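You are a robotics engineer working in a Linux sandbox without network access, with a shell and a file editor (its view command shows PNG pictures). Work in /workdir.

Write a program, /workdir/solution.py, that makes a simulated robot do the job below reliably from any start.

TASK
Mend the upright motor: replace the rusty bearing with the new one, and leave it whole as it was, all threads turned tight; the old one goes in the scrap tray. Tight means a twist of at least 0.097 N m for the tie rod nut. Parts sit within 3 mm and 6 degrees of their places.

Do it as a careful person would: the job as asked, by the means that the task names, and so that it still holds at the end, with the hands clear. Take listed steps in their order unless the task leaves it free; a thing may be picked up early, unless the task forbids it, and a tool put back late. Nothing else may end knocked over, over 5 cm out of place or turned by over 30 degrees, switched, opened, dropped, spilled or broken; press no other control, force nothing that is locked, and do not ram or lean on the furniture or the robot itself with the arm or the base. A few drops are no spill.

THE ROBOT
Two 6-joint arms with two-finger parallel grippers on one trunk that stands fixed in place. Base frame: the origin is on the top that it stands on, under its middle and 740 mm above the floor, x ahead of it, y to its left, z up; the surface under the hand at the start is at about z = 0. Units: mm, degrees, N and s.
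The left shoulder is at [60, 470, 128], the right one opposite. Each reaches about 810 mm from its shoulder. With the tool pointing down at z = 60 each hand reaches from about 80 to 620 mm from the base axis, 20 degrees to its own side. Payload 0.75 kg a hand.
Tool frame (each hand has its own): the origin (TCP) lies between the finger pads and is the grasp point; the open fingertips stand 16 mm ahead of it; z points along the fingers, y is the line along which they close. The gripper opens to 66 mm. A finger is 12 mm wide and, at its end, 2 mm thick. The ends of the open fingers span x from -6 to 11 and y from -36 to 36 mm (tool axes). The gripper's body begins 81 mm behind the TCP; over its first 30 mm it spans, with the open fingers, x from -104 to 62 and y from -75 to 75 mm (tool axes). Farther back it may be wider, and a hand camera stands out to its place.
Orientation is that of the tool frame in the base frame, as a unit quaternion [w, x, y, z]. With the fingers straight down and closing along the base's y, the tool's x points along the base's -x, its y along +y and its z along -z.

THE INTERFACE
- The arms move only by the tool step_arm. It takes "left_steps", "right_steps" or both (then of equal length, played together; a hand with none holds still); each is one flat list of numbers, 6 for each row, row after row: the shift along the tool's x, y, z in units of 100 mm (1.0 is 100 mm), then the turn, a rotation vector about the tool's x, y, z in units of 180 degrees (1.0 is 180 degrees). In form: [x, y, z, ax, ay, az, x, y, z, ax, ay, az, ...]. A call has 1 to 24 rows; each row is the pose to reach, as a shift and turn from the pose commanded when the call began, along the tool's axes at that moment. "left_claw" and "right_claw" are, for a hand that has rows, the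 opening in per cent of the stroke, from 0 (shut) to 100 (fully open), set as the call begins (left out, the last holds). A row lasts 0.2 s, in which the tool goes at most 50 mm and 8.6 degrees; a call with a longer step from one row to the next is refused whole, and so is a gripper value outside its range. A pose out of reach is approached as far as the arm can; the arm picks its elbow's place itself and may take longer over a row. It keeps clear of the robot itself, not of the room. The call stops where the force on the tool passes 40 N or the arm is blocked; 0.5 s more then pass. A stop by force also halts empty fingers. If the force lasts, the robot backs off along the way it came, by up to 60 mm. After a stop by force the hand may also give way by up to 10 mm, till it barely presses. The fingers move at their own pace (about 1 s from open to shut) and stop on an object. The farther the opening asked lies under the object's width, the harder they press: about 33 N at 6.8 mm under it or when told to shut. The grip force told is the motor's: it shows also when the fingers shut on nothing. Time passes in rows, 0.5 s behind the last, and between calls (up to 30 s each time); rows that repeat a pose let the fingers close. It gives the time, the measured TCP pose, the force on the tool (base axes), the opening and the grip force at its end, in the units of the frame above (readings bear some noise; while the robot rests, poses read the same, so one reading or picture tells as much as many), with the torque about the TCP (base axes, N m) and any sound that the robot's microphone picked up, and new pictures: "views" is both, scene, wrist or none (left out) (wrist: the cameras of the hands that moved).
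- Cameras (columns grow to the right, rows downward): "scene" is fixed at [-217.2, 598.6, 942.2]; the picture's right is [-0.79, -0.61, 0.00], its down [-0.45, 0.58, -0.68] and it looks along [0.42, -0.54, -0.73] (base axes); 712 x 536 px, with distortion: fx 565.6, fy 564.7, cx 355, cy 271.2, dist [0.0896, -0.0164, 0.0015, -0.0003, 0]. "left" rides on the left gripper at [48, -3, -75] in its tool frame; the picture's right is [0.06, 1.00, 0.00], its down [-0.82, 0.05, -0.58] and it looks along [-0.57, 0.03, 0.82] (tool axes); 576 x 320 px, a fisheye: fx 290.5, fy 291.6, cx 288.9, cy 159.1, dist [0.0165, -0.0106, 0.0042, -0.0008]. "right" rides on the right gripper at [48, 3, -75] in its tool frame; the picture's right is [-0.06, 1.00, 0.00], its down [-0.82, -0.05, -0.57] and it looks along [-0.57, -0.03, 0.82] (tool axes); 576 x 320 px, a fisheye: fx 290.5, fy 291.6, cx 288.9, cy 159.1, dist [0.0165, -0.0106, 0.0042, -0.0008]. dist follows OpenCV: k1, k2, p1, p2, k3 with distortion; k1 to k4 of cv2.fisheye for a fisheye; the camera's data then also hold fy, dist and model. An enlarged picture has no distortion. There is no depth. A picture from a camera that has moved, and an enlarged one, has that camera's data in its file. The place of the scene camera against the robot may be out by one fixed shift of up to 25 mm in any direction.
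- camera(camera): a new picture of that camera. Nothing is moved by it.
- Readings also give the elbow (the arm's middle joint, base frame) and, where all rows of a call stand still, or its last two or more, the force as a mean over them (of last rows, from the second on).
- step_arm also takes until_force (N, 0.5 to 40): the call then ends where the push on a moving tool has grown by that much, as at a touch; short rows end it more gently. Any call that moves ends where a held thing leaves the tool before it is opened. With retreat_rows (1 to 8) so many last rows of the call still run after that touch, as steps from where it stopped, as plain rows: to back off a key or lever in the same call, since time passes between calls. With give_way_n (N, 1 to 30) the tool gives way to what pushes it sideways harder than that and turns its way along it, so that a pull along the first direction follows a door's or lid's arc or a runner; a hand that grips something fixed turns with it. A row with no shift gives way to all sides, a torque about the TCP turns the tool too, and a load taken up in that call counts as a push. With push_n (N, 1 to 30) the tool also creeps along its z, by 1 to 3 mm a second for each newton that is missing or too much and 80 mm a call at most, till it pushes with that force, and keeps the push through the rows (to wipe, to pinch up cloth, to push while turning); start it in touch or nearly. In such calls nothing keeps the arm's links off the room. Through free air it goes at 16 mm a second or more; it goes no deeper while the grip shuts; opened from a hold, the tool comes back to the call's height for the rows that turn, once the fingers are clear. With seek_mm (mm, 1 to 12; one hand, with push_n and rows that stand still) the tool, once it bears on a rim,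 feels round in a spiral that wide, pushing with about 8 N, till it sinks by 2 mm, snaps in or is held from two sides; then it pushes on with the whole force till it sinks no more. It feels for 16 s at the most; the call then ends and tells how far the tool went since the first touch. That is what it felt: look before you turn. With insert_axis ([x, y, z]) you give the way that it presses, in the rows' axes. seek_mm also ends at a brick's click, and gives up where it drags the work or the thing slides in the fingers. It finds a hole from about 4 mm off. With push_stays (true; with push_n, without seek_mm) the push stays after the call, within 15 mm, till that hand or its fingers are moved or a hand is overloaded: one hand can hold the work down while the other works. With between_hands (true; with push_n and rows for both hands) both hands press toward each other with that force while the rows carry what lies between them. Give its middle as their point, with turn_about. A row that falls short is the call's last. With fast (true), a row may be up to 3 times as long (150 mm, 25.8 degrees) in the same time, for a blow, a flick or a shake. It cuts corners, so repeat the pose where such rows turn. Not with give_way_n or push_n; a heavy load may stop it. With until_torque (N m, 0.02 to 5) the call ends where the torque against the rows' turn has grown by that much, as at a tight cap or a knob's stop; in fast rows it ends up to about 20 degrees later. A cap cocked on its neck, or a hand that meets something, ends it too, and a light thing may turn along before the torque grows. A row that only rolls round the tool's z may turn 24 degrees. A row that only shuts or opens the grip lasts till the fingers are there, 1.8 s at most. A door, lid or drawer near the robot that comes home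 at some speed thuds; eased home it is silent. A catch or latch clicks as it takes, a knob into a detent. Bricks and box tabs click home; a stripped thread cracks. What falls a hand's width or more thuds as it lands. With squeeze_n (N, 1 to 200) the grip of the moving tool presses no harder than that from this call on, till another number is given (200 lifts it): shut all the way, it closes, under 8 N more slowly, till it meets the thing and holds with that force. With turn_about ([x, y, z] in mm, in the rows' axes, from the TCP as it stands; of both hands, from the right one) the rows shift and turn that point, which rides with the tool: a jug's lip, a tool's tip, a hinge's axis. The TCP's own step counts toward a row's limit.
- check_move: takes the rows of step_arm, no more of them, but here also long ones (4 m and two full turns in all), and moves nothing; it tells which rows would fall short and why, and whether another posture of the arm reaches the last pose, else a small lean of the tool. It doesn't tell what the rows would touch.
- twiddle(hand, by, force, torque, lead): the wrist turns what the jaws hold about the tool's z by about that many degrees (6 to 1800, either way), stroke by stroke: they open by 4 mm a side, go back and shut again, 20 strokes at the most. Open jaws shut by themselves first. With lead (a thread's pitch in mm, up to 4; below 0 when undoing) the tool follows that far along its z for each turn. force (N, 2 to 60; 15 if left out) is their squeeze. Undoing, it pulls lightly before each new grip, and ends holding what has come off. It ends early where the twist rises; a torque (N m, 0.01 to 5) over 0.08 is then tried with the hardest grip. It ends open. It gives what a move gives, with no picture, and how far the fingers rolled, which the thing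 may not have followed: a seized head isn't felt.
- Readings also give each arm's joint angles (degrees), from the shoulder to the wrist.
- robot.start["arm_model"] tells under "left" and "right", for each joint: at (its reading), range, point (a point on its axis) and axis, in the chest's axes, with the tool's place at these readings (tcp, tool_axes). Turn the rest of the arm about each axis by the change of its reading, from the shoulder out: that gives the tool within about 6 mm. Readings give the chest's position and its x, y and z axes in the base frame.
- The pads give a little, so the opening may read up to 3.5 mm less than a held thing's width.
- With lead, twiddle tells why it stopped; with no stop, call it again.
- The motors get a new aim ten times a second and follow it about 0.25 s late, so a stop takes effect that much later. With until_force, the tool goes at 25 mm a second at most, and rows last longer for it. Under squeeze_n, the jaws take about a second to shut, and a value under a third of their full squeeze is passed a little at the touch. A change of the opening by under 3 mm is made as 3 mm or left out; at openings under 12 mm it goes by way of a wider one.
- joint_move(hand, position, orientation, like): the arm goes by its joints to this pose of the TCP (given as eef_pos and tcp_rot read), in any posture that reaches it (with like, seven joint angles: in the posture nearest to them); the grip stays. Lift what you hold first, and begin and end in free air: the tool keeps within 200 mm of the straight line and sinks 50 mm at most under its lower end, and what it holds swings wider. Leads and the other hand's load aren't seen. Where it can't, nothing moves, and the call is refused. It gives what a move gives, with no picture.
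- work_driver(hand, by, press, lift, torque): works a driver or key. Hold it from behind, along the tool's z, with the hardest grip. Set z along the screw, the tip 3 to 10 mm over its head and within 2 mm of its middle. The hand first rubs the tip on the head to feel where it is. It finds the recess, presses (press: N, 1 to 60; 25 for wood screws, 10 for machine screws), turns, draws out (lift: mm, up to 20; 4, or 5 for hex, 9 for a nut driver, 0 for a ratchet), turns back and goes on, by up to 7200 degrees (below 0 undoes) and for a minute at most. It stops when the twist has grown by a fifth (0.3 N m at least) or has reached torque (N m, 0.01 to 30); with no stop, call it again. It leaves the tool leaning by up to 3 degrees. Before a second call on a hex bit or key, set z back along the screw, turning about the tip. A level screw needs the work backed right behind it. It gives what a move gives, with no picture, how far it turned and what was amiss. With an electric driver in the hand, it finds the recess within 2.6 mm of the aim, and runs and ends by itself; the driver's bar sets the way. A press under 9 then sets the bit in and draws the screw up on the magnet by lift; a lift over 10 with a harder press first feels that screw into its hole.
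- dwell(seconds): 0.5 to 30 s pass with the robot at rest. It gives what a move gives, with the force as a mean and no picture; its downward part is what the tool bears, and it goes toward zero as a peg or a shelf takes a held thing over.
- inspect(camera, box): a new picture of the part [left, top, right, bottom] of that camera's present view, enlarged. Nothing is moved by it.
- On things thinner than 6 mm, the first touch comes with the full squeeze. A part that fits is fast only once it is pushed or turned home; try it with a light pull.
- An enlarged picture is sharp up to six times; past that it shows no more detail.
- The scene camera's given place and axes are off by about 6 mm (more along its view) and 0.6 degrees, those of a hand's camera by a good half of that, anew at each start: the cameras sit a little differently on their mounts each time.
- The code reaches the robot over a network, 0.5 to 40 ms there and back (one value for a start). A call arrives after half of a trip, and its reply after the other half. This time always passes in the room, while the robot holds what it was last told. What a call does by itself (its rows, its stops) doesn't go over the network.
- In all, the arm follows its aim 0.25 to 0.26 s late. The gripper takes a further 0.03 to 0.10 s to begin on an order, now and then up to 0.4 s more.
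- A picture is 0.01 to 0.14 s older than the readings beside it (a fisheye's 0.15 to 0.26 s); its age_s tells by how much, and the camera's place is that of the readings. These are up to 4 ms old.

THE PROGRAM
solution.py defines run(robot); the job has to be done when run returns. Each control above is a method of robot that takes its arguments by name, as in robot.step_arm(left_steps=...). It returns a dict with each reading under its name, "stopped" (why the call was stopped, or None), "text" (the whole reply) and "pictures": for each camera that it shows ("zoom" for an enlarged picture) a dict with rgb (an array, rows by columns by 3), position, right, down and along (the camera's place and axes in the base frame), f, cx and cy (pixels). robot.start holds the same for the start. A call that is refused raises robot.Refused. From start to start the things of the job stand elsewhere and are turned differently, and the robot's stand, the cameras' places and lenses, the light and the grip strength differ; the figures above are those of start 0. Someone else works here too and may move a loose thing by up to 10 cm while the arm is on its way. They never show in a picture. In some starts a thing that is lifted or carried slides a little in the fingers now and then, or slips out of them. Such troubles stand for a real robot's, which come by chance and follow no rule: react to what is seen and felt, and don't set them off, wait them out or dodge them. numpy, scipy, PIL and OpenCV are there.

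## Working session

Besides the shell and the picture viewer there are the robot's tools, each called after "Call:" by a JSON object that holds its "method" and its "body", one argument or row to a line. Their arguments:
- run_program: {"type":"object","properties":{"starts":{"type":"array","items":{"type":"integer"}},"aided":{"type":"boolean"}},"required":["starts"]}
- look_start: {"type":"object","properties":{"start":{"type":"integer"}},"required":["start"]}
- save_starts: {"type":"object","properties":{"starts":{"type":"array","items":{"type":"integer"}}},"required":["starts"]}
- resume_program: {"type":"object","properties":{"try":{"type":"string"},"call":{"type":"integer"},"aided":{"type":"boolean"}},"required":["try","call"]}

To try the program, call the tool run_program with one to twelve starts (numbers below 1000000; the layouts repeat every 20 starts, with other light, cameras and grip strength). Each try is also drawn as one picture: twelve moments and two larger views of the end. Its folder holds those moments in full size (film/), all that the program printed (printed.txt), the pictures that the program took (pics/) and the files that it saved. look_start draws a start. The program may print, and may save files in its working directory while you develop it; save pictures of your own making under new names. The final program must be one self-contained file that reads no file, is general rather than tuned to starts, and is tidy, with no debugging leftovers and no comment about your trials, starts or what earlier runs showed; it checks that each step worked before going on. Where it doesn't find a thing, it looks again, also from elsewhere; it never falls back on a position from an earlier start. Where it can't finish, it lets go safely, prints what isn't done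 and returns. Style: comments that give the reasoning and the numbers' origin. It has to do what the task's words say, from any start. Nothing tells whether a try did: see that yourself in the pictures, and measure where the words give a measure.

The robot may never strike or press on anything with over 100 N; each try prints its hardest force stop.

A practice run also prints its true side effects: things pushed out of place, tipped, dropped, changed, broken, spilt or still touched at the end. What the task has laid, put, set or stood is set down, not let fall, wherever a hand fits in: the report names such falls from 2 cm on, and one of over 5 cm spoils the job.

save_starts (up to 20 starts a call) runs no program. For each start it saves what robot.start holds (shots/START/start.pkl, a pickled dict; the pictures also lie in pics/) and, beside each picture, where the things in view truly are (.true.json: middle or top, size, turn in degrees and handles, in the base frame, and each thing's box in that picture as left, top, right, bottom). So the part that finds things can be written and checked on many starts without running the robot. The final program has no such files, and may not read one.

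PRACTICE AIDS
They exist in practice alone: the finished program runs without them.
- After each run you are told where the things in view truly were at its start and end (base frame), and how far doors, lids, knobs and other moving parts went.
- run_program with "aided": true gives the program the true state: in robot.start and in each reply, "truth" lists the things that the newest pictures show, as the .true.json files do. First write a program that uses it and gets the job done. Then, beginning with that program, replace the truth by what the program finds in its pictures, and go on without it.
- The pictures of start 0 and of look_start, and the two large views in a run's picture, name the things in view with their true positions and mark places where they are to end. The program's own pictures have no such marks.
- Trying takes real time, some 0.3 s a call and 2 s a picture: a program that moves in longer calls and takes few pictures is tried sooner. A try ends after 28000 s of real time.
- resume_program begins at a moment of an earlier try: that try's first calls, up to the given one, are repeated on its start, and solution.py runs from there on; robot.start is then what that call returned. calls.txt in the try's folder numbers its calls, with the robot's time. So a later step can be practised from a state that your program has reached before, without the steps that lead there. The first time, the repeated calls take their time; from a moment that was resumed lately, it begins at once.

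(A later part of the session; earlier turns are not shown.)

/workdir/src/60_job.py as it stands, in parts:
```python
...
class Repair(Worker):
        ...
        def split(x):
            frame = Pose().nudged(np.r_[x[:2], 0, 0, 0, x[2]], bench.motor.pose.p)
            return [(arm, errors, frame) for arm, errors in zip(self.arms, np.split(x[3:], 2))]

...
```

```bash
cd /workdir; sed -n 316,342p src/60_job*; awk '$2>455 && $2<660' runs/041_start64/calls.txt | tr '\n' ';' | cut -c1-6000; echo; ls runs/041_start64/pics | tr '\n' ' ' | cut -c1-6000
```

```text
        arm.load = None
        arm.line(arm.tool @ BACK, mm=12)

    def set_down(self, arm, place):
        """Lowers the held part on to a place that it hovers over, till it bears."""
        part = arm.load
        self.check_hold(arm)
        goal = place @ arm.held.inverse()
        arm.line(goal.moved(6 * UP), mm=12, until_force=25)
        if (arm.tool @ arm.held).p[2] < place.p[2] + 11:
            arm.shift((goal.p[2] - 3 - arm.tool.p[2]) * UP)  # 3 mm too deep press with 8 N
        if (arm.tool @ arm.held).p[2] > place.p[2] + 6 or not part.held_in(arm.width):
            raise Trouble(f"the {part.name} has not been set down as it should")
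        self.release(arm)

    def insert(self, arm):
        """Puts the held part on its rod or shaft, as far as it goes without turning."""
        part, bench = arm.load, self.bench
        hover = part.entry + 14 - part.rest
        seat = self.carry(arm, around(bench.seat(part, part.rest), part.alike), hover)

        def at(z):
            return Pose(flat(seat.p, z), seat.R) @ arm.held.inverse()

        for _ in range(4):
            if part is not bench.shield:  # which hides the motor; earlier sightings serve then
                self.fix(arm)
280 455.1 s step_arm;281 456.1 s dwell;282 456.1 s camera;283 456.5 s inspect;284 458.7 s step_arm;285 459.7 s dwell;286 459.7 s camera;287 461.0 s step_arm;288 462.0 s step_arm;289 462.9 s step_arm;290 463.8 s step_arm;291 464.9 s step_arm;292 467.5 s step_arm;293 468.5 s dwell;294 468.6 s inspect;295 472.0 s step_arm;296 475.2 s step_arm;297 476.2 s dwell;298 476.2 s camera;299 476.4 s inspect;300 478.7 s step_arm;301 479.8 s step_arm;302 480.7 s step_arm;303 481.7 s step_arm;304 483.2 s step_arm;305 484.2 s dwell;306 484.2 s inspect;307 489.9 s step_arm;308 490.9 s dwell;309 491.0 s camera;310 494.4 s step_arm;311 497.6 s step_arm;312 498.6 s dwell;313 498.6 s inspect;314 501.2 s step_arm;315 502.3 s step_arm;316 503.2 s step_arm;317 504.4 s step_arm;318 506.7 s step_arm;319 507.7 s dwell;320 507.8 s inspect;321 510.9 s step_arm;322 511.9 s dwell;323 511.9 s inspect;324 513.6 s step_arm;325 514.9 s step_arm;326 515.9 s step_arm;327 516.8 s step_arm;328 518.3 s step_arm;329 521.1 s step_arm;330 522.1 s dwell;331 522.1 s inspect;332 524.7 s step_arm;333 525.6 s step_arm;334 526.6 s step_arm;335 527.5 s step_arm;336 528.5 s step_arm;337 529.5 s step_arm;338 530.6 s step_arm;339 533.0 s step_arm;340 534.0 s dwell;341 534.0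 s inspect;342 536.8 s step_arm;343 537.8 s dwell;344 538.9 s dwell;345 540.0 s step_arm;346 542.0 s step_arm;347 542.7 s joint_move;348 547.1 s step_arm;349 548.1 s dwell;350 548.1 s camera;351 548.3 s inspect;352 552.4 s step_arm;353 555.3 s step_arm;354 556.3 s dwell;355 556.3 s inspect;356 558.9 s step_arm;357 559.8 s step_arm;358 560.7 s step_arm;359 561.8 s step_arm;360 562.7 s step_arm;361 563.8 s step_arm;362 564.8 s step_arm;363 565.7 s step_arm;364 566.6 s step_arm;365 567.6 s step_arm;366 568.5 s step_arm;367 569.4 s step_arm;368 570.4 s step_arm;369 571.3 s step_arm;370 572.2 s step_arm;371 573.1 s step_arm;372 574.1 s step_arm;373 575.0 s step_arm;374 576.1 s step_arm;375 578.5 s step_arm;376 579.5 s dwell;377 579.5 s inspect;378 583.2 s step_arm;379 586.3 s step_arm;380 587.3 s dwell;381 587.4 s camera;382 587.7 s inspect;383 588.8 s step_arm;384 589.8 s step_arm;385 590.7 s step_arm;386 591.6 s step_arm;387 592.6 s dwell;388 592.7 s inspect;389 593.8 s step_arm;390 594.7 s step_arm;391 595.6 s step_arm;392 596.6 s step_arm;393 597.5 s step_arm;394 598.4 s step_arm;395 599.4 s step_arm;396 600.3 s step_arm;397 601.3 s dwell;398 602.3 s dwell;399 603.3 s step_arm;400 605.4 s step_arm;401 609.5 s step_arm;402 613.4 s step_arm;403 617.0 s step_arm;404 620.5 s step_arm;405 621.6 s dwell;406 621.6 s camera;407 622.0 s inspect;408 626.4 s step_arm;409 627.4 s dwell;410 627.4 s camera;411 629.4 s step_arm;412 630.3 s step_arm;413 631.2 s step_arm;414 632.2 s step_arm;415 635.0 s step_arm;416 636.3 s step_arm;417 637.4 s dwell;418 637.4 s camera;419 637.8 s inspect;420 638.8 s joint_move;421 643.3 s step_arm;422 644.3 s dwell;423 644.4 s camera;424 644.5 s camera;425 644.6 s camera;426 648.1 s step_arm;427 649.2 s dwell;428 649.2 s camera;429 651.8 s step_arm;430 653.4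 s step_arm;431 655.7 s step_arm;432 656.8 s dwell;433 656.8 s camera;

000_left.json 000_left.png 000_right.json 000_right.png 000_scene.json 000_scene.png 004_zoom.json 004_zoom.png 009_zoom.json 009_zoom.png 010_scene.json 010_scene.png 011_zoom.json 011_zoom.png 015_left.json 015_left.png 016_zoom.json 016_zoom.png 017_left.json 017_left.png 021_left.json 021_left.png 026_left.json 026_left.png 030_left.json 030_left.png 033_left.json 033_left.png 041_right.json 041_right.png 042_zoom.json 042_zoom.png 043_right.json 043_right.png 047_right.json 047_right.png 052_right.json 052_right.png 053_scene.json 053_scene.png 054_zoom.json 054_zoom.png 055_scene.json 055_scene.png 056_zoom.json 056_zoom.png 064_left.json 064_left.png 069_left.json 069_left.png 076_left.json 076_left.png 077_zoom.json 077_zoom.png 087_left.json 087_left.png 088_zoom.json 088_zoom.png 099_left.json 099_left.png 100_zoom.json 100_zoom.png 109_left.json 109_left.png 110_zoom.json 110_zoom.png 122_left.json 122_left.png 123_zoom.json 123_zoom.png 132_left.json 132_left.png 133_zoom.json 133_zoom.png 142_left.json 142_left.png 143_zoom.json 143_zoom.png 153_left.json 153_left.png 154_zoom.json 154_zoom.png 165_zoom.json 165_zoom.png 170_zoom.json 170_zoom.png 180_left.json 180_left.png 186_left.json 186_left.png 187_zoom.json 187_zoom.png 199_left.json 199_left.png 200_zoom.json 200_zoom.png 209_left.json 209_left.png 210_zoom.json 210_zoom.png 224_left.json 224_left.png 225_zoom.json 225_zoom.png 235_left.json 235_left.png 236_zoom.json 236_zoom.png 244_left.json 244_left.png 245_zoom.json 245_zoom.png 253_left.json 253_left.png 254_zoom.json 254_zoom.png 263_left.json 263_left.png 264_zoom.json 264_zoom.png 278_zoom.json 278_zoom.png 281_zoom.json 281_zoom.png 291_left.json 291_left.png 294_left.json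 294_left.png 295_left.json 295_left.png 299_left.json 299_left.png 303_left.json 303_left.png 306_left.json 306_left.png 318_right.json 318_right.png 319_zoom.json 319_zoom.png 322_right.json 322_right.png 331_zoom.json 331_zoom.png 335_right.json 335_right.png 336_zoom.json 336_zoom.png 343_zoom.json 343_zoom.png 346_right.json 346_right.png 351_zoom.json 351_zoom.png 358_zoom.json 358_zoom.png 361_zoom.json 361_zoom.png 370_zoom.json 370_zoom.png 380_zoom.json 380_zoom.png 389_right.json 389_right.png 390_zoom.json 390_zoom.png 395_zoom.json 395_zoom.png 417_zoom.json 417_zoom.png 422_right.json 422_right.png 423_zoom.json 423_zoom.png 429_zoom.json 429_zoom.png 448_left.json 448_left.png 449_zoom.json 449_zoom.png 452_left.json 452_left.png 460_left.json 460_left.png 461_zoom.json 461_zoom.png 465_left.json 465_left.png 466_left.json 466_left.png 467_left.json 467_left.png 470_left.json 470_left.png 476_left.json 476_left.png 479_left.json 479_left.png 485_left.json 485_left.png 494_left.json 494_left.png 495_left.json 495_left.png 500_zoom.json 500_zoom.png 505_zoom.json 505_zoom.png 508_left.json 508_left.png 509_zoom.json 509_zoom.png 515_zoom.json 515_zoom.png 532_left.json 532_left.png 533_zoom.json 533_zoom.png 543_left.json 543_left.png 544_zoom.json 544_zoom.png 553_left.json 553_left.png 554_zoom.json 554_zoom.png 566_left.json 566_left.png 567_zoom.json 567_zoom.png 576_left.json 576_left.png 577_zoom.json 577_zoom.png 587_left.json 587_left.png 588_zoom.json 588_zoom.png 598_left.json 598_left.png 599_zoom.json 599_zoom.png 618_left.json 618_left.png 619_zoom.json 619_zoom.png 647_left.json 647_left.png 648_zoom.json 648_zoom.png 655_zoom.json 655_zoom.png 663_zoom.json 663_zoom.png 668_right.json 668_right.png 669_zoom.json 669_zoom.png 674_zoom.json 674_zoom.png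 701_right.json 701_right.png 702_zoom.json 702_zoom.png 715_right.json 715_right.png 716_zoom.json 716_zoom.png 724_right.json 724_right.png 725_zoom.json 725_zoom.png 734_right.json 734_right.png 735_zoom.json 735_zoom.png 743_right.json 743_right.png 744_zoom.json 744_zoom.png 761_right.json 761_right.png 762_zoom.json 762_zoom.png 772_right.json 772_right.png 773_zoom.json 773_zoom.png 793_right.json 793_right.png 794_zoom.json 794_zoom.png 834_right.json 834_right.png 835_zoom.json 835_zoom.png 
```

```bash
cd /workdir; cat src/40_arm*
```

```text
# ---------------------------------------------------------------- the arms

class Arm(Eye):
    """One arm: its kinematics, the errors of its readings, and moves that allow for friction."""

    JOINTS = [0, 1, 3, 4, 5, 6]  # the third of the seven readings is a fixed dummy
    # A joint sticks until its aim is this far off (degrees; measured by slow sweeps).
    STICK = np.array([0.3, 0.55, 0.5, 0.13, 0.13, 0.3])
    SWING = (-64.0, 76.7)  # check_move: beyond these the first joint would meet the robot's body
    WRIST = -200.0 * UP  # where the three wrist axes meet, in the tool's frame
    REACH = 605.0  # from the shoulder to there
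    # The controller ignores aims that change by under half a degree; a small roll and back
    # before them makes it take them.
    WAKE = np.array([0, 0, 0, 0, 0, 3.0])

    def __init__(self, robot, name):
        super().__init__(robot, name)
        start = robot.start
        model = start["arm_model"][name]
        chest = Pose(start["chest position"], np.array(start["chest axes"]).T)
        self.zero = np.array(model["at"])[self.JOINTS]
        self.limits = np.array(model["range"])[self.JOINTS] + np.outer([0, 3, 8, 3, 3, 3], [1, -1])
        self.limits[0] = np.array(self.SWING) + (0.4, -0.4)
        self.limits[4, 0] = 12  # through a straight wrist, the joints beside it would spin round
        self.points = chest.at(np.array(model["point"])[self.JOINTS])
        self.axes = unit(np.array(model["axis"])[self.JOINTS] @ chest.R.T)
        tool_axes = Rotation.from_matrix(np.array(model["tool_axes"]).T).as_matrix()
        self.home = chest @ Pose(model["tcp"], tool_axes)
        self.shoulder = self.points[1]
        self.sense = -self.axes[0, 2]  # +1 where the last joint counts anticlockwise from above
        self.errors = np.zeros(9)  # offsets of the six joints, and of the arm's foot
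        self.sightings = []  # joint angles, and the tool's true pose at them
        self.trim = np.zeros(6)  # what the nearest sighting adds to the model
        self.mount = Pose()  # the camera in the tool's frame
        self.snapped = False  # whether a push fit has been heard going home
        self.read(start)
        self.mount = self.reading.inverse() @ self.lens.camera
        self.sag = np.zeros(6)  # learnt on the way, on top of the usual droop
        self.aim = self.aim_for(self.q)  # the joint angles last commanded
        self.in_step = False  # whether those are known exactly
        self.load, self.held = None, None  # the part in the hand, and its pose in the tool's frame
        self.calibrated = False

    # -- kinematics

    def chain(self, q):
        """Tool pose at these joint angles, with each joint's axis and a point on it."""
        link, axes, points = Pose(), [], []
        for axis, point, Q in zip(self.axes, self.points,
                                  turn(self.axes * (q - self.zero)[:, None])):
            axes.append(link.R @ axis)
            points.append(link.at(point))
            link = link @ Pose(point - Q @ point, Q)
        return link @ self.home, np.array(axes), np.array(points)

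    def forward(self, q, point=(0, 0, 0)):
        """Tool pose, and how a point of it moves and turns per degree of each joint."""
        tool, axes, points = self.chain(q)
        return tool, np.vstack([np.radians(np.cross(axes, tool.at(point) - points)).T, axes.T])

    def inverse(self, pose, q):
        """Joint angles near q for a pose, or None if there are none."""
        q = np.array(q, float)
        for _ in range(25):
            tool, J = self.forward(q)
            gap = tool.gap(pose)
            if np.abs(gap).max() < 2e-3:
                return q
            step = np.linalg.solve(J.T @ J + 1e-3 * np.eye(6), J.T @ gap)
            q += step * min(1, 25 / np.abs(step).max())
        return None

    def modelled(self, q, errors):
        return self.forward(q + errors[:6])[0].moved(errors[6:])

    def tool_at(self, q):
        """Where the tool truly is at these readings, as far as is known."""
        tool = self.modelled(q, self.errors)
        return tool.nudged(self.trim, tool.p)

    @property
    def tool(self):
        return self.tool_at(self.q)

    def joints_for(self, pose, near=None):
        """Readings at which the tool truly has this pose, or None if it can't get there."""
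        pose = pose.nudged(-self.trim, pose.p).moved(-self.errors[6:])
        wrist = pose.at(self.WRIST) - self.shoulder
        swing = -self.sense * heading(wrist)
        if norm(wrist) > self.REACH or swing - self.errors[0] > self.SWING[1]:
            return None
        # Without a posture to stay near: elbow up, wrist bent down, rolled as the pose needs.
        roll = wrap(swing + self.sense * heading(-pose.R[:, 0]))
        q = self.inverse(pose, [swing, 10, 75, 0, 90, roll] if near is None else near)
        if q is None:
            return None
        if q[4] < 0:  # the same pose with the wrist bent the other way
            q[3:] = wrap(q[3] + 180), -q[4], wrap(q[5] + 180)
        q -= self.errors[:6]
        if near is None:
            q[5] = wrap(q[5])
        return q if ((q > self.limits[:, 0]) & (q < self.limits[:, 1])).all() else None

    def reach(self, pose, near=None):
        """Like joints_for, for a pose that the arm has to take."""
        q = self.joints_for(pose, near)
        if q is None:
            raise Trouble(f"the {self.name} arm can't reach {pose.p.round()}")
        return q

    # -- what the hand camera teaches about the readings

    def misfit(self, errors, frame=Pose()):
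        """How ill these errors suit the sightings, if those are moved by `frame`.

        The wrist's offsets are some degrees, the other joints' about one.
        """
        gaps = [self.modelled(q, errors).gap(frame @ seen) * [1, 1, 1, 3, 3, 3]
                for q, seen in self.sightings]
        return np.r_[np.ravel(gaps) / 0.6, errors / [1, 0.7, 0.7, 2.5, 2.5, 3, 4, 4, 1.5]]

    @staticmethod
    def apart(a, b):
        return norm((a - b) * [1, 1, 1, 0.5, 0.5, 0.05])

    def recall(self, q):
        """Takes the trim from the sighting nearest to q; it fades over some 20 degrees."""
        if self.sightings:
            there, seen = min(self.sightings, key=lambda s: self.apart(s[0], q))
            fade = np.exp(-(self.apart(there, q) / 20) ** 2)
            self.trim = self.modelled(there, self.errors).gap(seen) * fade

    def sighted(self, tool):
        """Takes in the tool's true pose as seen just now; it replaces older ones from here."""
        self.sightings = [s for s in self.sightings if self.apart(s[0], self.q) > 2.5]
        self.sightings.append((self.q, tool))
        self.refit(least_squares(self.misfit, self.errors, loss="soft_l1", max_nfev=12).x)

    def refit(self, errors, frame=Pose()):
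        self.errors, self.sightings = errors, [(q, frame @ seen) for q, seen in self.sightings]
        self.recall(self.q)
        self.camera = self.tool @ self.mount

    # -- readings and raw moves

    def read(self, reply):
        side = self.name
        w, x, y, z = reply[side + "_tcp_rot"]
        self.reading = Pose(reply[side + "_eef_pos"], Rotation.from_quat([x, y, z, w]).as_matrix())
        # Angles and pose are both rounded (0.1 degree, 0.1 mm); together they tell more.
        q = np.array(reply[side + "_joint angles"])[self.JOINTS]
        tool, J = self.forward(q)
        self.q = q + np.linalg.solve(J.T @ J + np.eye(6), J.T @ tool.gap(self.reading))
        self.camera = self.tool @ self.mount
        self.width = reply[side + "_width"]
        self.push = reply[side + "_wrist_force"][2]  # it includes some 4 N of friction
        self.twist = np.array(reply[side + "_ft_torque"]) @ self.reading.R[:, 2]
        self.snapped |= any(sound in reply.get("text", "") for sound in ("snap", "click"))
        self.rested = False
        return reply

    def rest(self):
        """Waits till the arm is still: a picture is a quarter second older than its readings."""
        self.read(self.robot.dwell(seconds=0.5))
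        self.rested = True

    def play(self, aims, claw=None, **options):
        """Sends joint aims as rows; `claw` is an opening in mm. Returns why it stopped, if so."""
        aims = np.array(aims)
        aims[:, 0] = aims[:, 0].clip(*self.SWING)
        if claw is not None:
            options[self.name + "_claw"] = float(np.clip(claw / 0.66, 0, 100))
        for chunk in np.array_split(aims, -(-len(aims) // 24)):
            start = self.forward(self.aim)[0].inverse()
            steps = [start @ self.forward(q)[0] for q in chunk]
            options[self.name + "_steps"] = [float(v) for step in steps
                                             for v in (*step.p / 100, *angles(step.R) / 180)]
            try:
                stopped = self.read(self.robot.step_arm(**options))["stopped"]
            except self.robot.Refused as refusal:
                raise Trouble(f"a move was refused: {refusal}") from refusal
            self.aim = chunk[-1]
            # After a stop, or rows that fell short, the command is about where the arm is.
            if stopped or np.abs(self.aim - self.q).max() > 6:
                self.aim, self.in_step = self.aim_for(self.q), False
                return stopped or "short of its aim"
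        return None

    def get_in_step(self):
        """Rows count from the last command, which can't be read; a joint move sets it outright."""
        aim = self.aim_for(self.q)
        pose = self.forward(aim)[0]
        x, y, z, w = Rotation.from_matrix(pose.R).as_quat().tolist()
        try:
            self.read(self.robot.joint_move(hand=self.name, position=pose.p.tolist(),
                                            orientation=[w, x, y, z],
                                            like=np.insert(aim, 2, 0).tolist()))
        except self.robot.Refused:
            return
        self.aim, self.sag, self.in_step = aim, np.zeros(6), True

    def aim_for(self, q):
        """Shoulder and elbow droop (measured); the shoulder the more, the farther it reaches."""
        out = norm((self.chain(q)[2][4] - self.shoulder)[:2])
        return q - self.sag - [0, 0.003 * (out - 80), 0.5, 0, 0, 0]

    def ramp(self, start, end, mm=35.0):
        """Aims that lead evenly from one set of angles to another, within a row's limits."""
        rates = np.array([self.forward(q)[1] @ (end - start) for q in np.linspace(start, end, 3)])
        n = int(max(norm(rates[:, :3]).max() / mm, norm(rates[:, 3:]).max() / 7.5)) + 1
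        return list(np.linspace(start, end, n + 1)[1:])

    def drive(self, path, mm=35.0, **options):
        """Takes the joints along a path, aiming each past its end by as much as it sticks."""
        end, before = path[-1], ([self.q] + list(path))[-2]
        way = np.clip((end - before) / 0.1, -1, 1)
        aims = [self.aim]
        for via in [*path[:-1], end + way * self.STICK]:
            aims += self.ramp(aims[-1], self.aim_for(via), mm)
        if len(aims) == 2:
            aims.insert(1, aims[1] - np.sign(end[5]) * self.WAKE)
        return self.play(aims[1:], **options)

    def learn_sag(self, q):
        """In free air, how far the joints have missed q tells how they sag."""
        self.sag += 0.5 * np.clip(self.q - q, -1, 1)

    def line(self, goal, **options):
        """Moves the tool on a straight line through free air."""
        start, path = self.tool, [self.q]
        gap = start.gap(goal)
        n = int(max(norm(gap[:3]) / 30, norm(gap[3:]) / 20)) + 1
        for k in np.arange(1, n + 1) / n:
            path.append(self.reach(start.nudged(k * gap, start.p), path[-1]))
        stopped = self.drive(path[1:], **options)
        if not stopped:
            self.learn_sag(path[-1])
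        return stopped

    def shifted(self, by, turned=np.zeros(3)):
        pose = self.forward(self.aim)[0]
        aim = self.inverse(pose.nudged(np.r_[by, turned], pose.at(TIP * UP)), self.aim)
        if aim is None:
            raise Trouble(f"the {self.name} arm is at the end of its reach")
        return aim

    def shift(self, by, turned=np.zeros(3), mm=3.0, **options):
        """Shifts the aim, and turns it about the fingertips.

        Unlike with `line`, the fine setting and each joint's lead over friction stay.
        """
        steps = np.linspace(0, 1, int(norm(by) / mm) + 2)[1:]
        return self.play([self.shifted(k * by, k * turned) for k in steps], **options)

    def roll(self, by):
        """Turns the last joint alone (anticlockwise), which leaves the tool's axis where it is."""
        steps = np.linspace(0, by * self.sense, int(abs(by) / 20) + 2)[1:]
        return self.play(self.aim + np.outer(steps, np.eye(6)[5]))

    def claw(self, opening):
        self.play([self.aim], claw=opening)

    def relax(self):
        """Aims each joint at where it is, so that nothing springs when the fingers let go."""
        self.play([self.aim_for(self.q)] * 2)

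    def wrist_step(self, point, gap):
        """A turn of the three wrist joints that closes most of a gap in x, y and yaw at a point."""
        J = self.forward(self.q + self.errors[:6], point)[1][[0, 1, 5], 3:]
        step = np.linalg.solve(J.T @ J + 0.02 * np.eye(3), J.T @ gap[[0, 1, 5]])
        return np.r_[0, 0, 0, 0.6 * step]

    def settle(self, goal, point=TIP * UP, mm=0.5, height=1.2):
        """Brings a point of the tool to where the goal pose has it, in spite of friction.

        The big joints land a millimetre or two off, anew each time. So they only set the height;
        the wrist, which sticks least, is tried again and again until the point is in place.
        """
        lever = Pose(point)
        for _ in range(20):
            gap = (self.tool @ lever).gap(goal @ lever)
            if abs(gap[2]) > height or norm(gap[:2]) > 6 or norm(gap[3:5]) > 2:
                self.line(goal)
            elif norm(gap[:2]) > mm or abs(gap[5]) > 2 * mm:
                aim = self.aim + self.wrist_step(point, gap)
                self.play([aim - np.sign(aim[5]) * self.WAKE, aim])
            else:
                return True
        return False

    def lower(self, goal, point, mm, force):
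        """Goes down step by step, with a point kept over its goal, till it is there or bears."""
        lever = Pose(point)
        for _ in range(25):
            gap = (self.tool @ lever).gap(goal @ lever)
            if gap[2] > -0.5 or self.push > force:
                return
            aim = self.shifted(np.clip(gap[2], -mm, -2) * UP) + self.wrist_step(point, gap)
            if self.play([aim - np.sign(aim[5]) * self.WAKE / 3, aim]):
                return

    # -- the hand camera

    def look(self, point=None, radius=np.inf):
        """A picture from the hand, placed where the hand truly is, with the fingers masked."""
        if not self.rested:
            self.rest()
        view = super().look(point, radius)
        finger = np.array([(-1.6, 0, TIP), (8.5, 0, TIP), (8.5, 1.6, TIP), (-23, 6, -45),
                           (20, 29, -45), (20, 75, -30), (-23, 75, -45)]) + self.width / 2 * Y
        for side in (-1, 1):
            view.cover(self.mount.local(finger * [1, side, 1]))
        return view

    def calibrate(self):
        """Finds how the camera sits on the hand, from the outline of the open fingertips."""
        view = self.look(self.tool.p, 40)
        view.camera, view.free[:] = self.mount, 1
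        match = Match(view, finger_shape(self.width), Pose(), self.mount.p, [3.5] * 3 + [0.35] * 3)
        if match.search(70).refine().score > 0.5:
            self.mount = match.pose.inverse() @ self.mount
            self.calibrated, self.rested = True, False
```

```bash
cd /workdir; cat > dev/sheet2.py <<'E'
import sys, cv2, numpy as np, glob
d=sys.argv[1]; lo,hi=int(sys.argv[2]),int(sys.argv[3])
fs=[f for f in sorted(glob.glob(d+'/pics/*.png')) if lo<=int(f.split('/')[-1][:3])<=hi]
tiles=[]
for f in fs:
    im=cv2.imread(f); h,w=im.shape[:2]; s=min(400/w,300/h); im=cv2.resize(im,None,fx=s,fy=s,interpolation=cv2.INTER_AREA)
    t=np.zeros((300,400,3),np.uint8); t[:im.shape[0],:im.shape[1]]=im
    cv2.putText(t,f.split('/')[-1],(4,16),0,0.5,(0,255,255),1); tiles.append(t)
while len(tiles)%4: tiles.append(np.zeros((300,400,3),np.uint8))
cv2.imwrite(sys.argv[4],np.vstack([np.hstack(tiles[i:i+4]) for i in range(0,len(tiles),4)]))
E
python3 dev/sheet2.py runs/041_start64 330 430 /tmp/s64.png
```

```text
(no output)
```

View /tmp/s64.png

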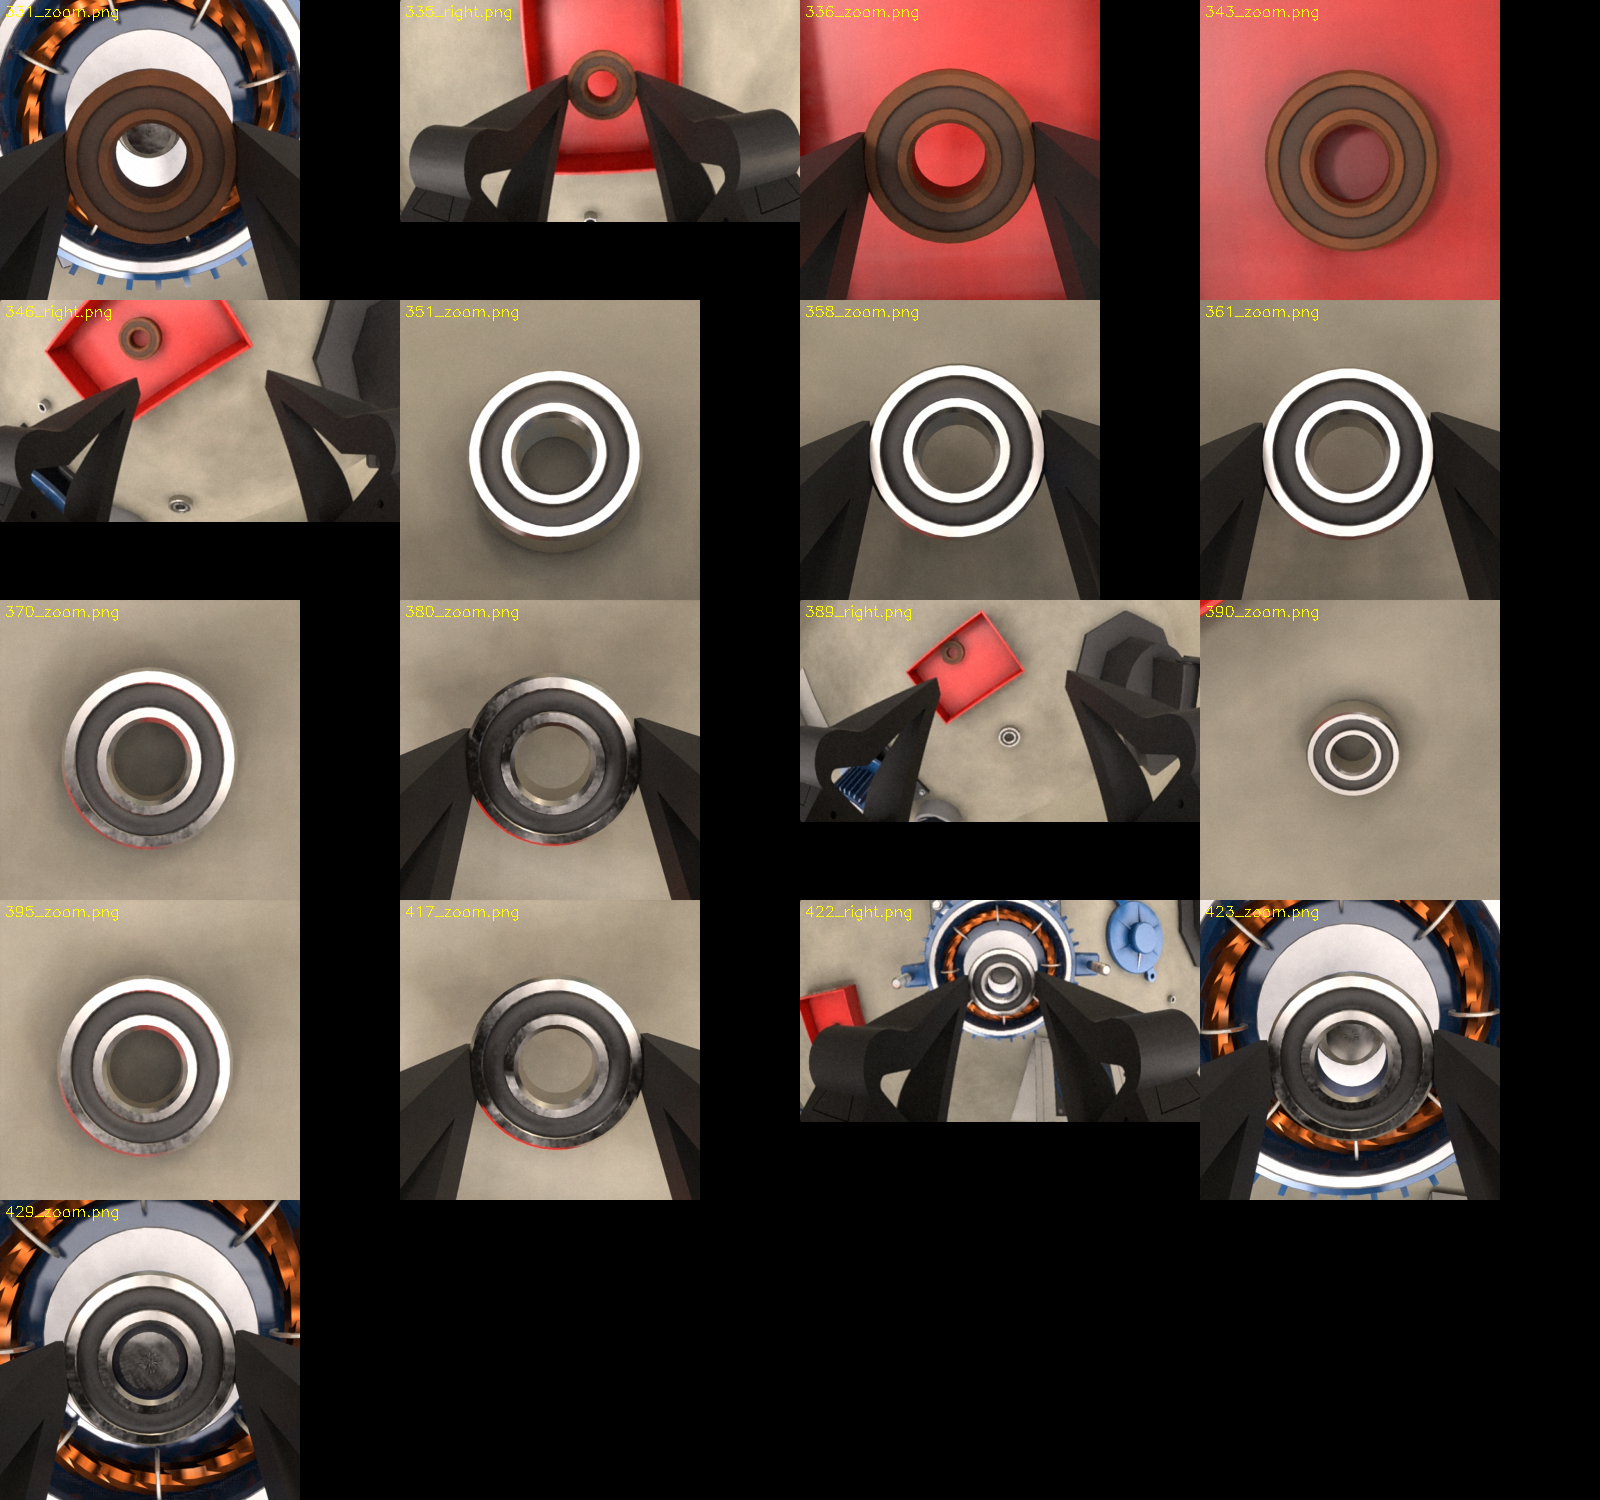

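```bash
cd /workdir; cp solution.py /tmp/final_041.py; cat > solution.py <<'E'
def run(robot):
    print(robot.start.get("text","")[:900])
    r = robot.camera(camera="scene")
    for t in r.get("truth", []):
        print(t)
E
```

```text
(no output)
```

Call:
{"method": "resume_program", "body": {
  "try": "runs/041_start64",
  "call": 341,
  "aided": true
}}

```text
start 64: the program ran to its end; ended at 534 s after 1 calls; force stops 0; side effects: rb bearing is still touched; picture: runs/042_start64/film.png
truly, at the start (base frame, mm): ribbed end shield middle [150.0, 50.0, 139.0], turned -90.0 degrees; new bearing middle [3.0, -141.0, 6.0], turned -80.0 degrees; tie rod nut middle [150.0, 118.0, 142.0], turned -90.0 degrees; tie rod nut middle [150.0, -18.0, 142.0], turned -90.0 degrees; scrap tray top [200.0, -250.0, 4.0], turned -90.0 degrees; scrap tray middle [200.0, -250.0, 16.0], turned -90.0 degrees; leaflet middle [411.0, 279.0, 133.0], turned -103.0 degrees
truly, at the end (base frame, mm): ribbed end shield middle [123.0, 260.0, 14.0], turned -150.0 degrees; new bearing middle [88.0, -241.0, 26.0], turned -80.0 degrees; tie rod nut middle [225.0, 359.0, 6.0], turned -105.0 degrees; tie rod nut middle [222.0, -102.0, 6.0], turned 150.0 degrees; rusty bearing middle [247.0, -248.0, 10.0], turned 16.0 degrees; scrap tray middle [217.0, -249.0, 16.0], turned -89.0 degrees; leaflet middle [411.0, 279.0, 133.0], turned -103.0 degrees
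3.15 times; it has an f, cx and cy of its own
{'name': 'ribbed end shield', 'centre': [123.0, 260.0, 14.0], 'size': [156.0, 112.0, 28.0], 'yaw': -150.0, 'tilt': 0, 'foot_top_z': [0.0, 28.0]}
{'name': 'new bearing', 'centre': [88.0, -241.0, 26.0], 'size': [35.0, 35.0, 11.0], 'yaw': -80.0, 'tilt': 1, 'foot_top_z': [20.0, 32.0]}
{'name': 'tie rod nut', 'centre': [225.0, 359.0, 6.0], 'size': [15.0, 13.0, 11.0], 'yaw': -105.0, 'tilt': 0, 'foot_top_z': [0.0, 11.0]}
{'name': 'tie rod nut', 'centre': [222.0, -102.0, 6.0], 'size': [15.0, 13.0, 11.0], 'yaw': 150.0, 'tilt': 0, 'foot_top_z': [0.0, 11.0]}
{'name': 'rusty bearing', 'centre': [247.0, -248.0, 10.0], 'size': [35.0, 35.0, 11.0], 'yaw': 16.0, 'tilt': 0, 'foot_top_z': [4.0, 15.0]}
{'name': 'scrap tray', 'top': [217.0, -249.0, 4.0], 'size': [128.0, 88.0], 'yaw': -89.0}
{'name': 'scrap tray', 'centre': [217.0, -249.0, 16.0], 'size': [140.0, 100.0, 32.0], 'yaw': -89.0, 'tilt': 0, 'foot_top_z': [0.0, 32.0]}
{'name': 'leaflet', 'centre': [411.0, 279.0, 133.0], 'size': [420.0, 193.0, 265.0], 'yaw': -103.0, 'tilt': 0, 'foot_top_z': [0.0, 265.0]}
```

Call:
{"method": "resume_program", "body": {
  "try": "runs/041_start64",
  "call": 309,
  "aided": true
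}}

```text
start 64: the program ran to its end; ended at 491 s after 1 calls; force stops 0; side effects: none; picture: runs/043_start64/film.png
truly, at the start (base frame, mm): ribbed end shield middle [150.0, 50.0, 139.0], turned -90.0 degrees; new bearing middle [3.0, -141.0, 6.0], turned -80.0 degrees; tie rod nut middle [150.0, 118.0, 142.0], turned -90.0 degrees; tie rod nut middle [150.0, -18.0, 142.0], turned -90.0 degrees; scrap tray top [200.0, -250.0, 4.0], turned -90.0 degrees; scrap tray middle [200.0, -250.0, 16.0], turned -90.0 degrees; leaflet middle [411.0, 279.0, 133.0], turned -103.0 degrees
truly, at the end (base frame, mm): ribbed end shield middle [123.0, 260.0, 14.0], turned -150.0 degrees; new bearing middle [3.0, -141.0, 6.0], turned -80.0 degrees; tie rod nut middle [225.0, 359.0, 6.0], turned -105.0 degrees; tie rod nut middle [222.0, -102.0, 6.0], turned 150.0 degrees; rusty bearing middle [200.0, -249.0, 10.0], turned 15.0 degrees; scrap tray top [200.0, -250.0, 4.0], turned -90.0 degrees; scrap tray middle [200.0, -250.0, 16.0], turned -90.0 degrees; leaflet middle [411.0, 279.0, 133.0], turned -103.0 degrees
taken
{'name': 'ribbed end shield', 'centre': [123.0, 260.0, 14.0], 'size': [156.0, 112.0, 28.0], 'yaw': -150.0, 'tilt': 0, 'foot_top_z': [0.0, 28.0]}
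{'name': 'new bearing', 'centre': [3.0, -141.0, 6.0], 'size': [35.0, 35.0, 11.0], 'yaw': -80.0, 'tilt': 0, 'foot_top_z': [0.0, 11.0]}
{'name': 'tie rod nut', 'centre': [225.0, 359.0, 6.0], 'size': [15.0, 13.0, 11.0], 'yaw': -105.0, 'tilt': 0, 'foot_top_z': [0.0, 11.0]}
{'name': 'tie rod nut', 'centre': [222.0, -102.0, 6.0], 'size': [15.0, 13.0, 11.0], 'yaw': 150.0, 'tilt': 0, 'foot_top_z': [0.0, 11.0]}
{'name': 'rusty bearing', 'centre': [200.0, -249.0, 10.0], 'size': [35.0, 35.0, 11.0], 'yaw': 15.0, 'tilt': 0, 'foot_top_z': [4.0, 15.0]}
{'name': 'scrap tray', 'top': [200.0, -250.0, 4.0], 'size': [128.0, 88.0], 'yaw': -90.0}
{'name': 'scrap tray', 'centre': [200.0, -250.0, 16.0], 'size': [140.0, 100.0, 32.0], 'yaw': -90.0, 'tilt': 0, 'foot_top_z': [0.0, 32.0]}
{'name': 'leaflet', 'centre': [411.0, 279.0, 133.0], 'size': [420.0, 193.0, 265.0], 'yaw': -103.0, 'tilt': 0, 'foot_top_z': [0.0, 265.0]}
```

Call:
{"method": "resume_program", "body": {
  "try": "runs/041_start64",
  "call": 313,
  "aided": true
}}

```text
start 64: the program ran to its end; ended at 499 s after 1 calls; force stops 0; side effects: none; picture: runs/044_start64/film.png
truly, at the start (base frame, mm): ribbed end shield middle [150.0, 50.0, 139.0], turned -90.0 degrees; new bearing middle [3.0, -141.0, 6.0], turned -80.0 degrees; tie rod nut middle [150.0, 118.0, 142.0], turned -90.0 degrees; tie rod nut middle [150.0, -18.0, 142.0], turned -90.0 degrees; scrap tray top [200.0, -250.0, 4.0], turned -90.0 degrees; scrap tray middle [200.0, -250.0, 16.0], turned -90.0 degrees; leaflet middle [411.0, 279.0, 133.0], turned -103.0 degrees
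truly, at the end (base frame, mm): ribbed end shield middle [123.0, 260.0, 14.0], turned -150.0 degrees; new bearing middle [3.0, -141.0, 6.0], turned -80.0 degrees; tie rod nut middle [225.0, 359.0, 6.0], turned -105.0 degrees; tie rod nut middle [222.0, -102.0, 6.0], turned 150.0 degrees; rusty bearing middle [200.0, -249.0, 10.0], turned 15.0 degrees; scrap tray top [200.0, -250.0, 4.0], turned -90.0 degrees; scrap tray middle [200.0, -250.0, 16.0], turned -90.0 degrees; leaflet middle [411.0, 279.0, 133.0], turned -103.0 degrees
4.34 times; it has an f, cx and cy of its own
{'name': 'ribbed end shield', 'centre': [123.0, 260.0, 14.0], 'size': [156.0, 112.0, 28.0], 'yaw': -150.0, 'tilt': 0, 'foot_top_z': [0.0, 28.0]}
{'name': 'new bearing', 'centre': [3.0, -141.0, 6.0], 'size': [35.0, 35.0, 11.0], 'yaw': -80.0, 'tilt': 0, 'foot_top_z': [0.0, 11.0]}
{'name': 'tie rod nut', 'centre': [225.0, 359.0, 6.0], 'size': [15.0, 13.0, 11.0], 'yaw': -105.0, 'tilt': 0, 'foot_top_z': [0.0, 11.0]}
{'name': 'tie rod nut', 'centre': [222.0, -102.0, 6.0], 'size': [15.0, 13.0, 11.0], 'yaw': 150.0, 'tilt': 0, 'foot_top_z': [0.0, 11.0]}
{'name': 'rusty bearing', 'centre': [200.0, -249.0, 10.0], 'size': [35.0, 35.0, 11.0], 'yaw': 15.0, 'tilt': 0, 'foot_top_z': [4.0, 15.0]}
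{'name': 'scrap tray', 'top': [200.0, -250.0, 4.0], 'size': [128.0, 88.0], 'yaw': -90.0}
{'name': 'scrap tray', 'centre': [200.0, -250.0, 16.0], 'size': [140.0, 100.0, 32.0], 'yaw': -90.0, 'tilt': 0, 'foot_top_z': [0.0, 32.0]}
{'name': 'leaflet', 'centre': [411.0, 279.0, 133.0], 'size': [420.0, 193.0, 265.0], 'yaw': -103.0, 'tilt': 0, 'foot_top_z': [0.0, 265.0]}
```

Call:
{"method": "resume_program", "body": {
  "try": "runs/041_start64",
  "call": 328,
  "aided": true
}}

```text
start 64: the program ran to its end; ended at 518 s after 1 calls; force stops 0; side effects: none; picture: runs/045_start64/film.png
truly, at the start (base frame, mm): ribbed end shield middle [150.0, 50.0, 139.0], turned -90.0 degrees; new bearing middle [3.0, -141.0, 6.0], turned -80.0 degrees; tie rod nut middle [150.0, 118.0, 142.0], turned -90.0 degrees; tie rod nut middle [150.0, -18.0, 142.0], turned -90.0 degrees; scrap tray top [200.0, -250.0, 4.0], turned -90.0 degrees; scrap tray middle [200.0, -250.0, 16.0], turned -90.0 degrees; leaflet middle [411.0, 279.0, 133.0], turned -103.0 degrees
truly, at the end (base frame, mm): ribbed end shield middle [123.0, 260.0, 14.0], turned -150.0 degrees; new bearing middle [90.0, -237.0, 6.0], turned -81.0 degrees; tie rod nut middle [225.0, 359.0, 6.0], turned -105.0 degrees; tie rod nut middle [222.0, -102.0, 6.0], turned 150.0 degrees; rusty bearing middle [247.0, -248.0, 10.0], turned 16.0 degrees; scrap tray top [217.0, -249.0, 4.0], turned -89.0 degrees; scrap tray middle [217.0, -249.0, 16.0], turned -89.0 degrees; leaflet middle [411.0, 279.0, 133.0], turned -103.0 degrees
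t: 518.3
left_eef_pos: [281.0, 436.4, 311.7]
left_tcp_rot: [-0.019, -0.012, 1.0, -0.006]
left_wrist_force: [-0.9, -0.4, 0.5]
left_ft_torque: [-0.02, -0.02, -0.02]
left_width: 66.0
left_grasp_force: 0.1
left_joint angles: [7.8, -22.0, 0.0, 96.1, 1.0, 108.1, 9.4]
left_elbow: [3.1, 477.8, 428.1]
right_eef_pos: [134.4, -244.7, 52.6]
right_tcp_rot: [-0.361, -0.045, 0.932, 0.005]
right_wrist_force: [-0.9, 0.5, -4.3]
right_ft_torque: [0.19, -0.05, -0.03]
right_width: 51.7
right_grasp_force: 0.1
right_joint angles: [47.8, 8.3, 0.0, 127.7, 29.6, 78.1, 27.0]
right_elbow: [128.9, -394.0, 416.1]
right joints allow a turn about the tool's z of: [140.0, -200.0]
chest position: [0.2, 0.1, 128.0]
chest axes: [[1.0, 0.0, 0.0], [0.0, 1.0, 0.0], [0.0, 0.0, 1.0]]
{'name': 'ribbed end shield', 'centre': [123.0, 260.0, 14.0], 'size': [156.0, 112.0, 28.0], 'yaw': -150.0, 'tilt': 0, 'foot_top_z': [0.0, 28.0]}
{'name': 'new bearing', 'centre': [90.0, -237.0, 6.0], 'size': [35.0, 35.0, 11.0], 'yaw': -81.0, 'tilt': 0, 'foot_top_z': [0.0, 11.0]}
{'name': 'tie rod nut', 'centre': [225.0, 359.0, 6.0], 'size': [15.0, 13.0, 11.0], 'yaw': -105.0, 'tilt': 0, 'foot_top_z': [0.0, 11.0]}
{'name': 'tie rod nut', 'centre': [222.0, -102.0, 6.0], 'size': [15.0, 13.0, 11.0], 'yaw': 150.0, 'tilt': 0, 'foot_top_z': [0.0, 11.0]}
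{'name': 'rusty bearing', 'centre': [247.0, -248.0, 10.0], 'size': [35.0, 35.0, 11.0], 'yaw': 16.0, 'tilt': 0, 'foot_top_z': [4.0, 15.0]}
{'name': 'scrap tray', 'top': [217.0, -249.0, 4.0], 'size': [128.0, 88.0], 'yaw': -89.0}
{'name': 'scrap tray', 'centre': [217.0, -249.0, 16.0], 'size': [140.0, 100.0, 32.0], 'yaw': -89.0, 'tilt': 0, 'foot_top_z': [0.0, 32.0]}
{'name': 'leaflet', 'centre': [411.0, 279.0, 133.0], 'size': [420.0, 193.0, 265.0], 'yaw': -103.0, 'tilt': 0, 'foot_top_z': [0.0, 265.0]}
```

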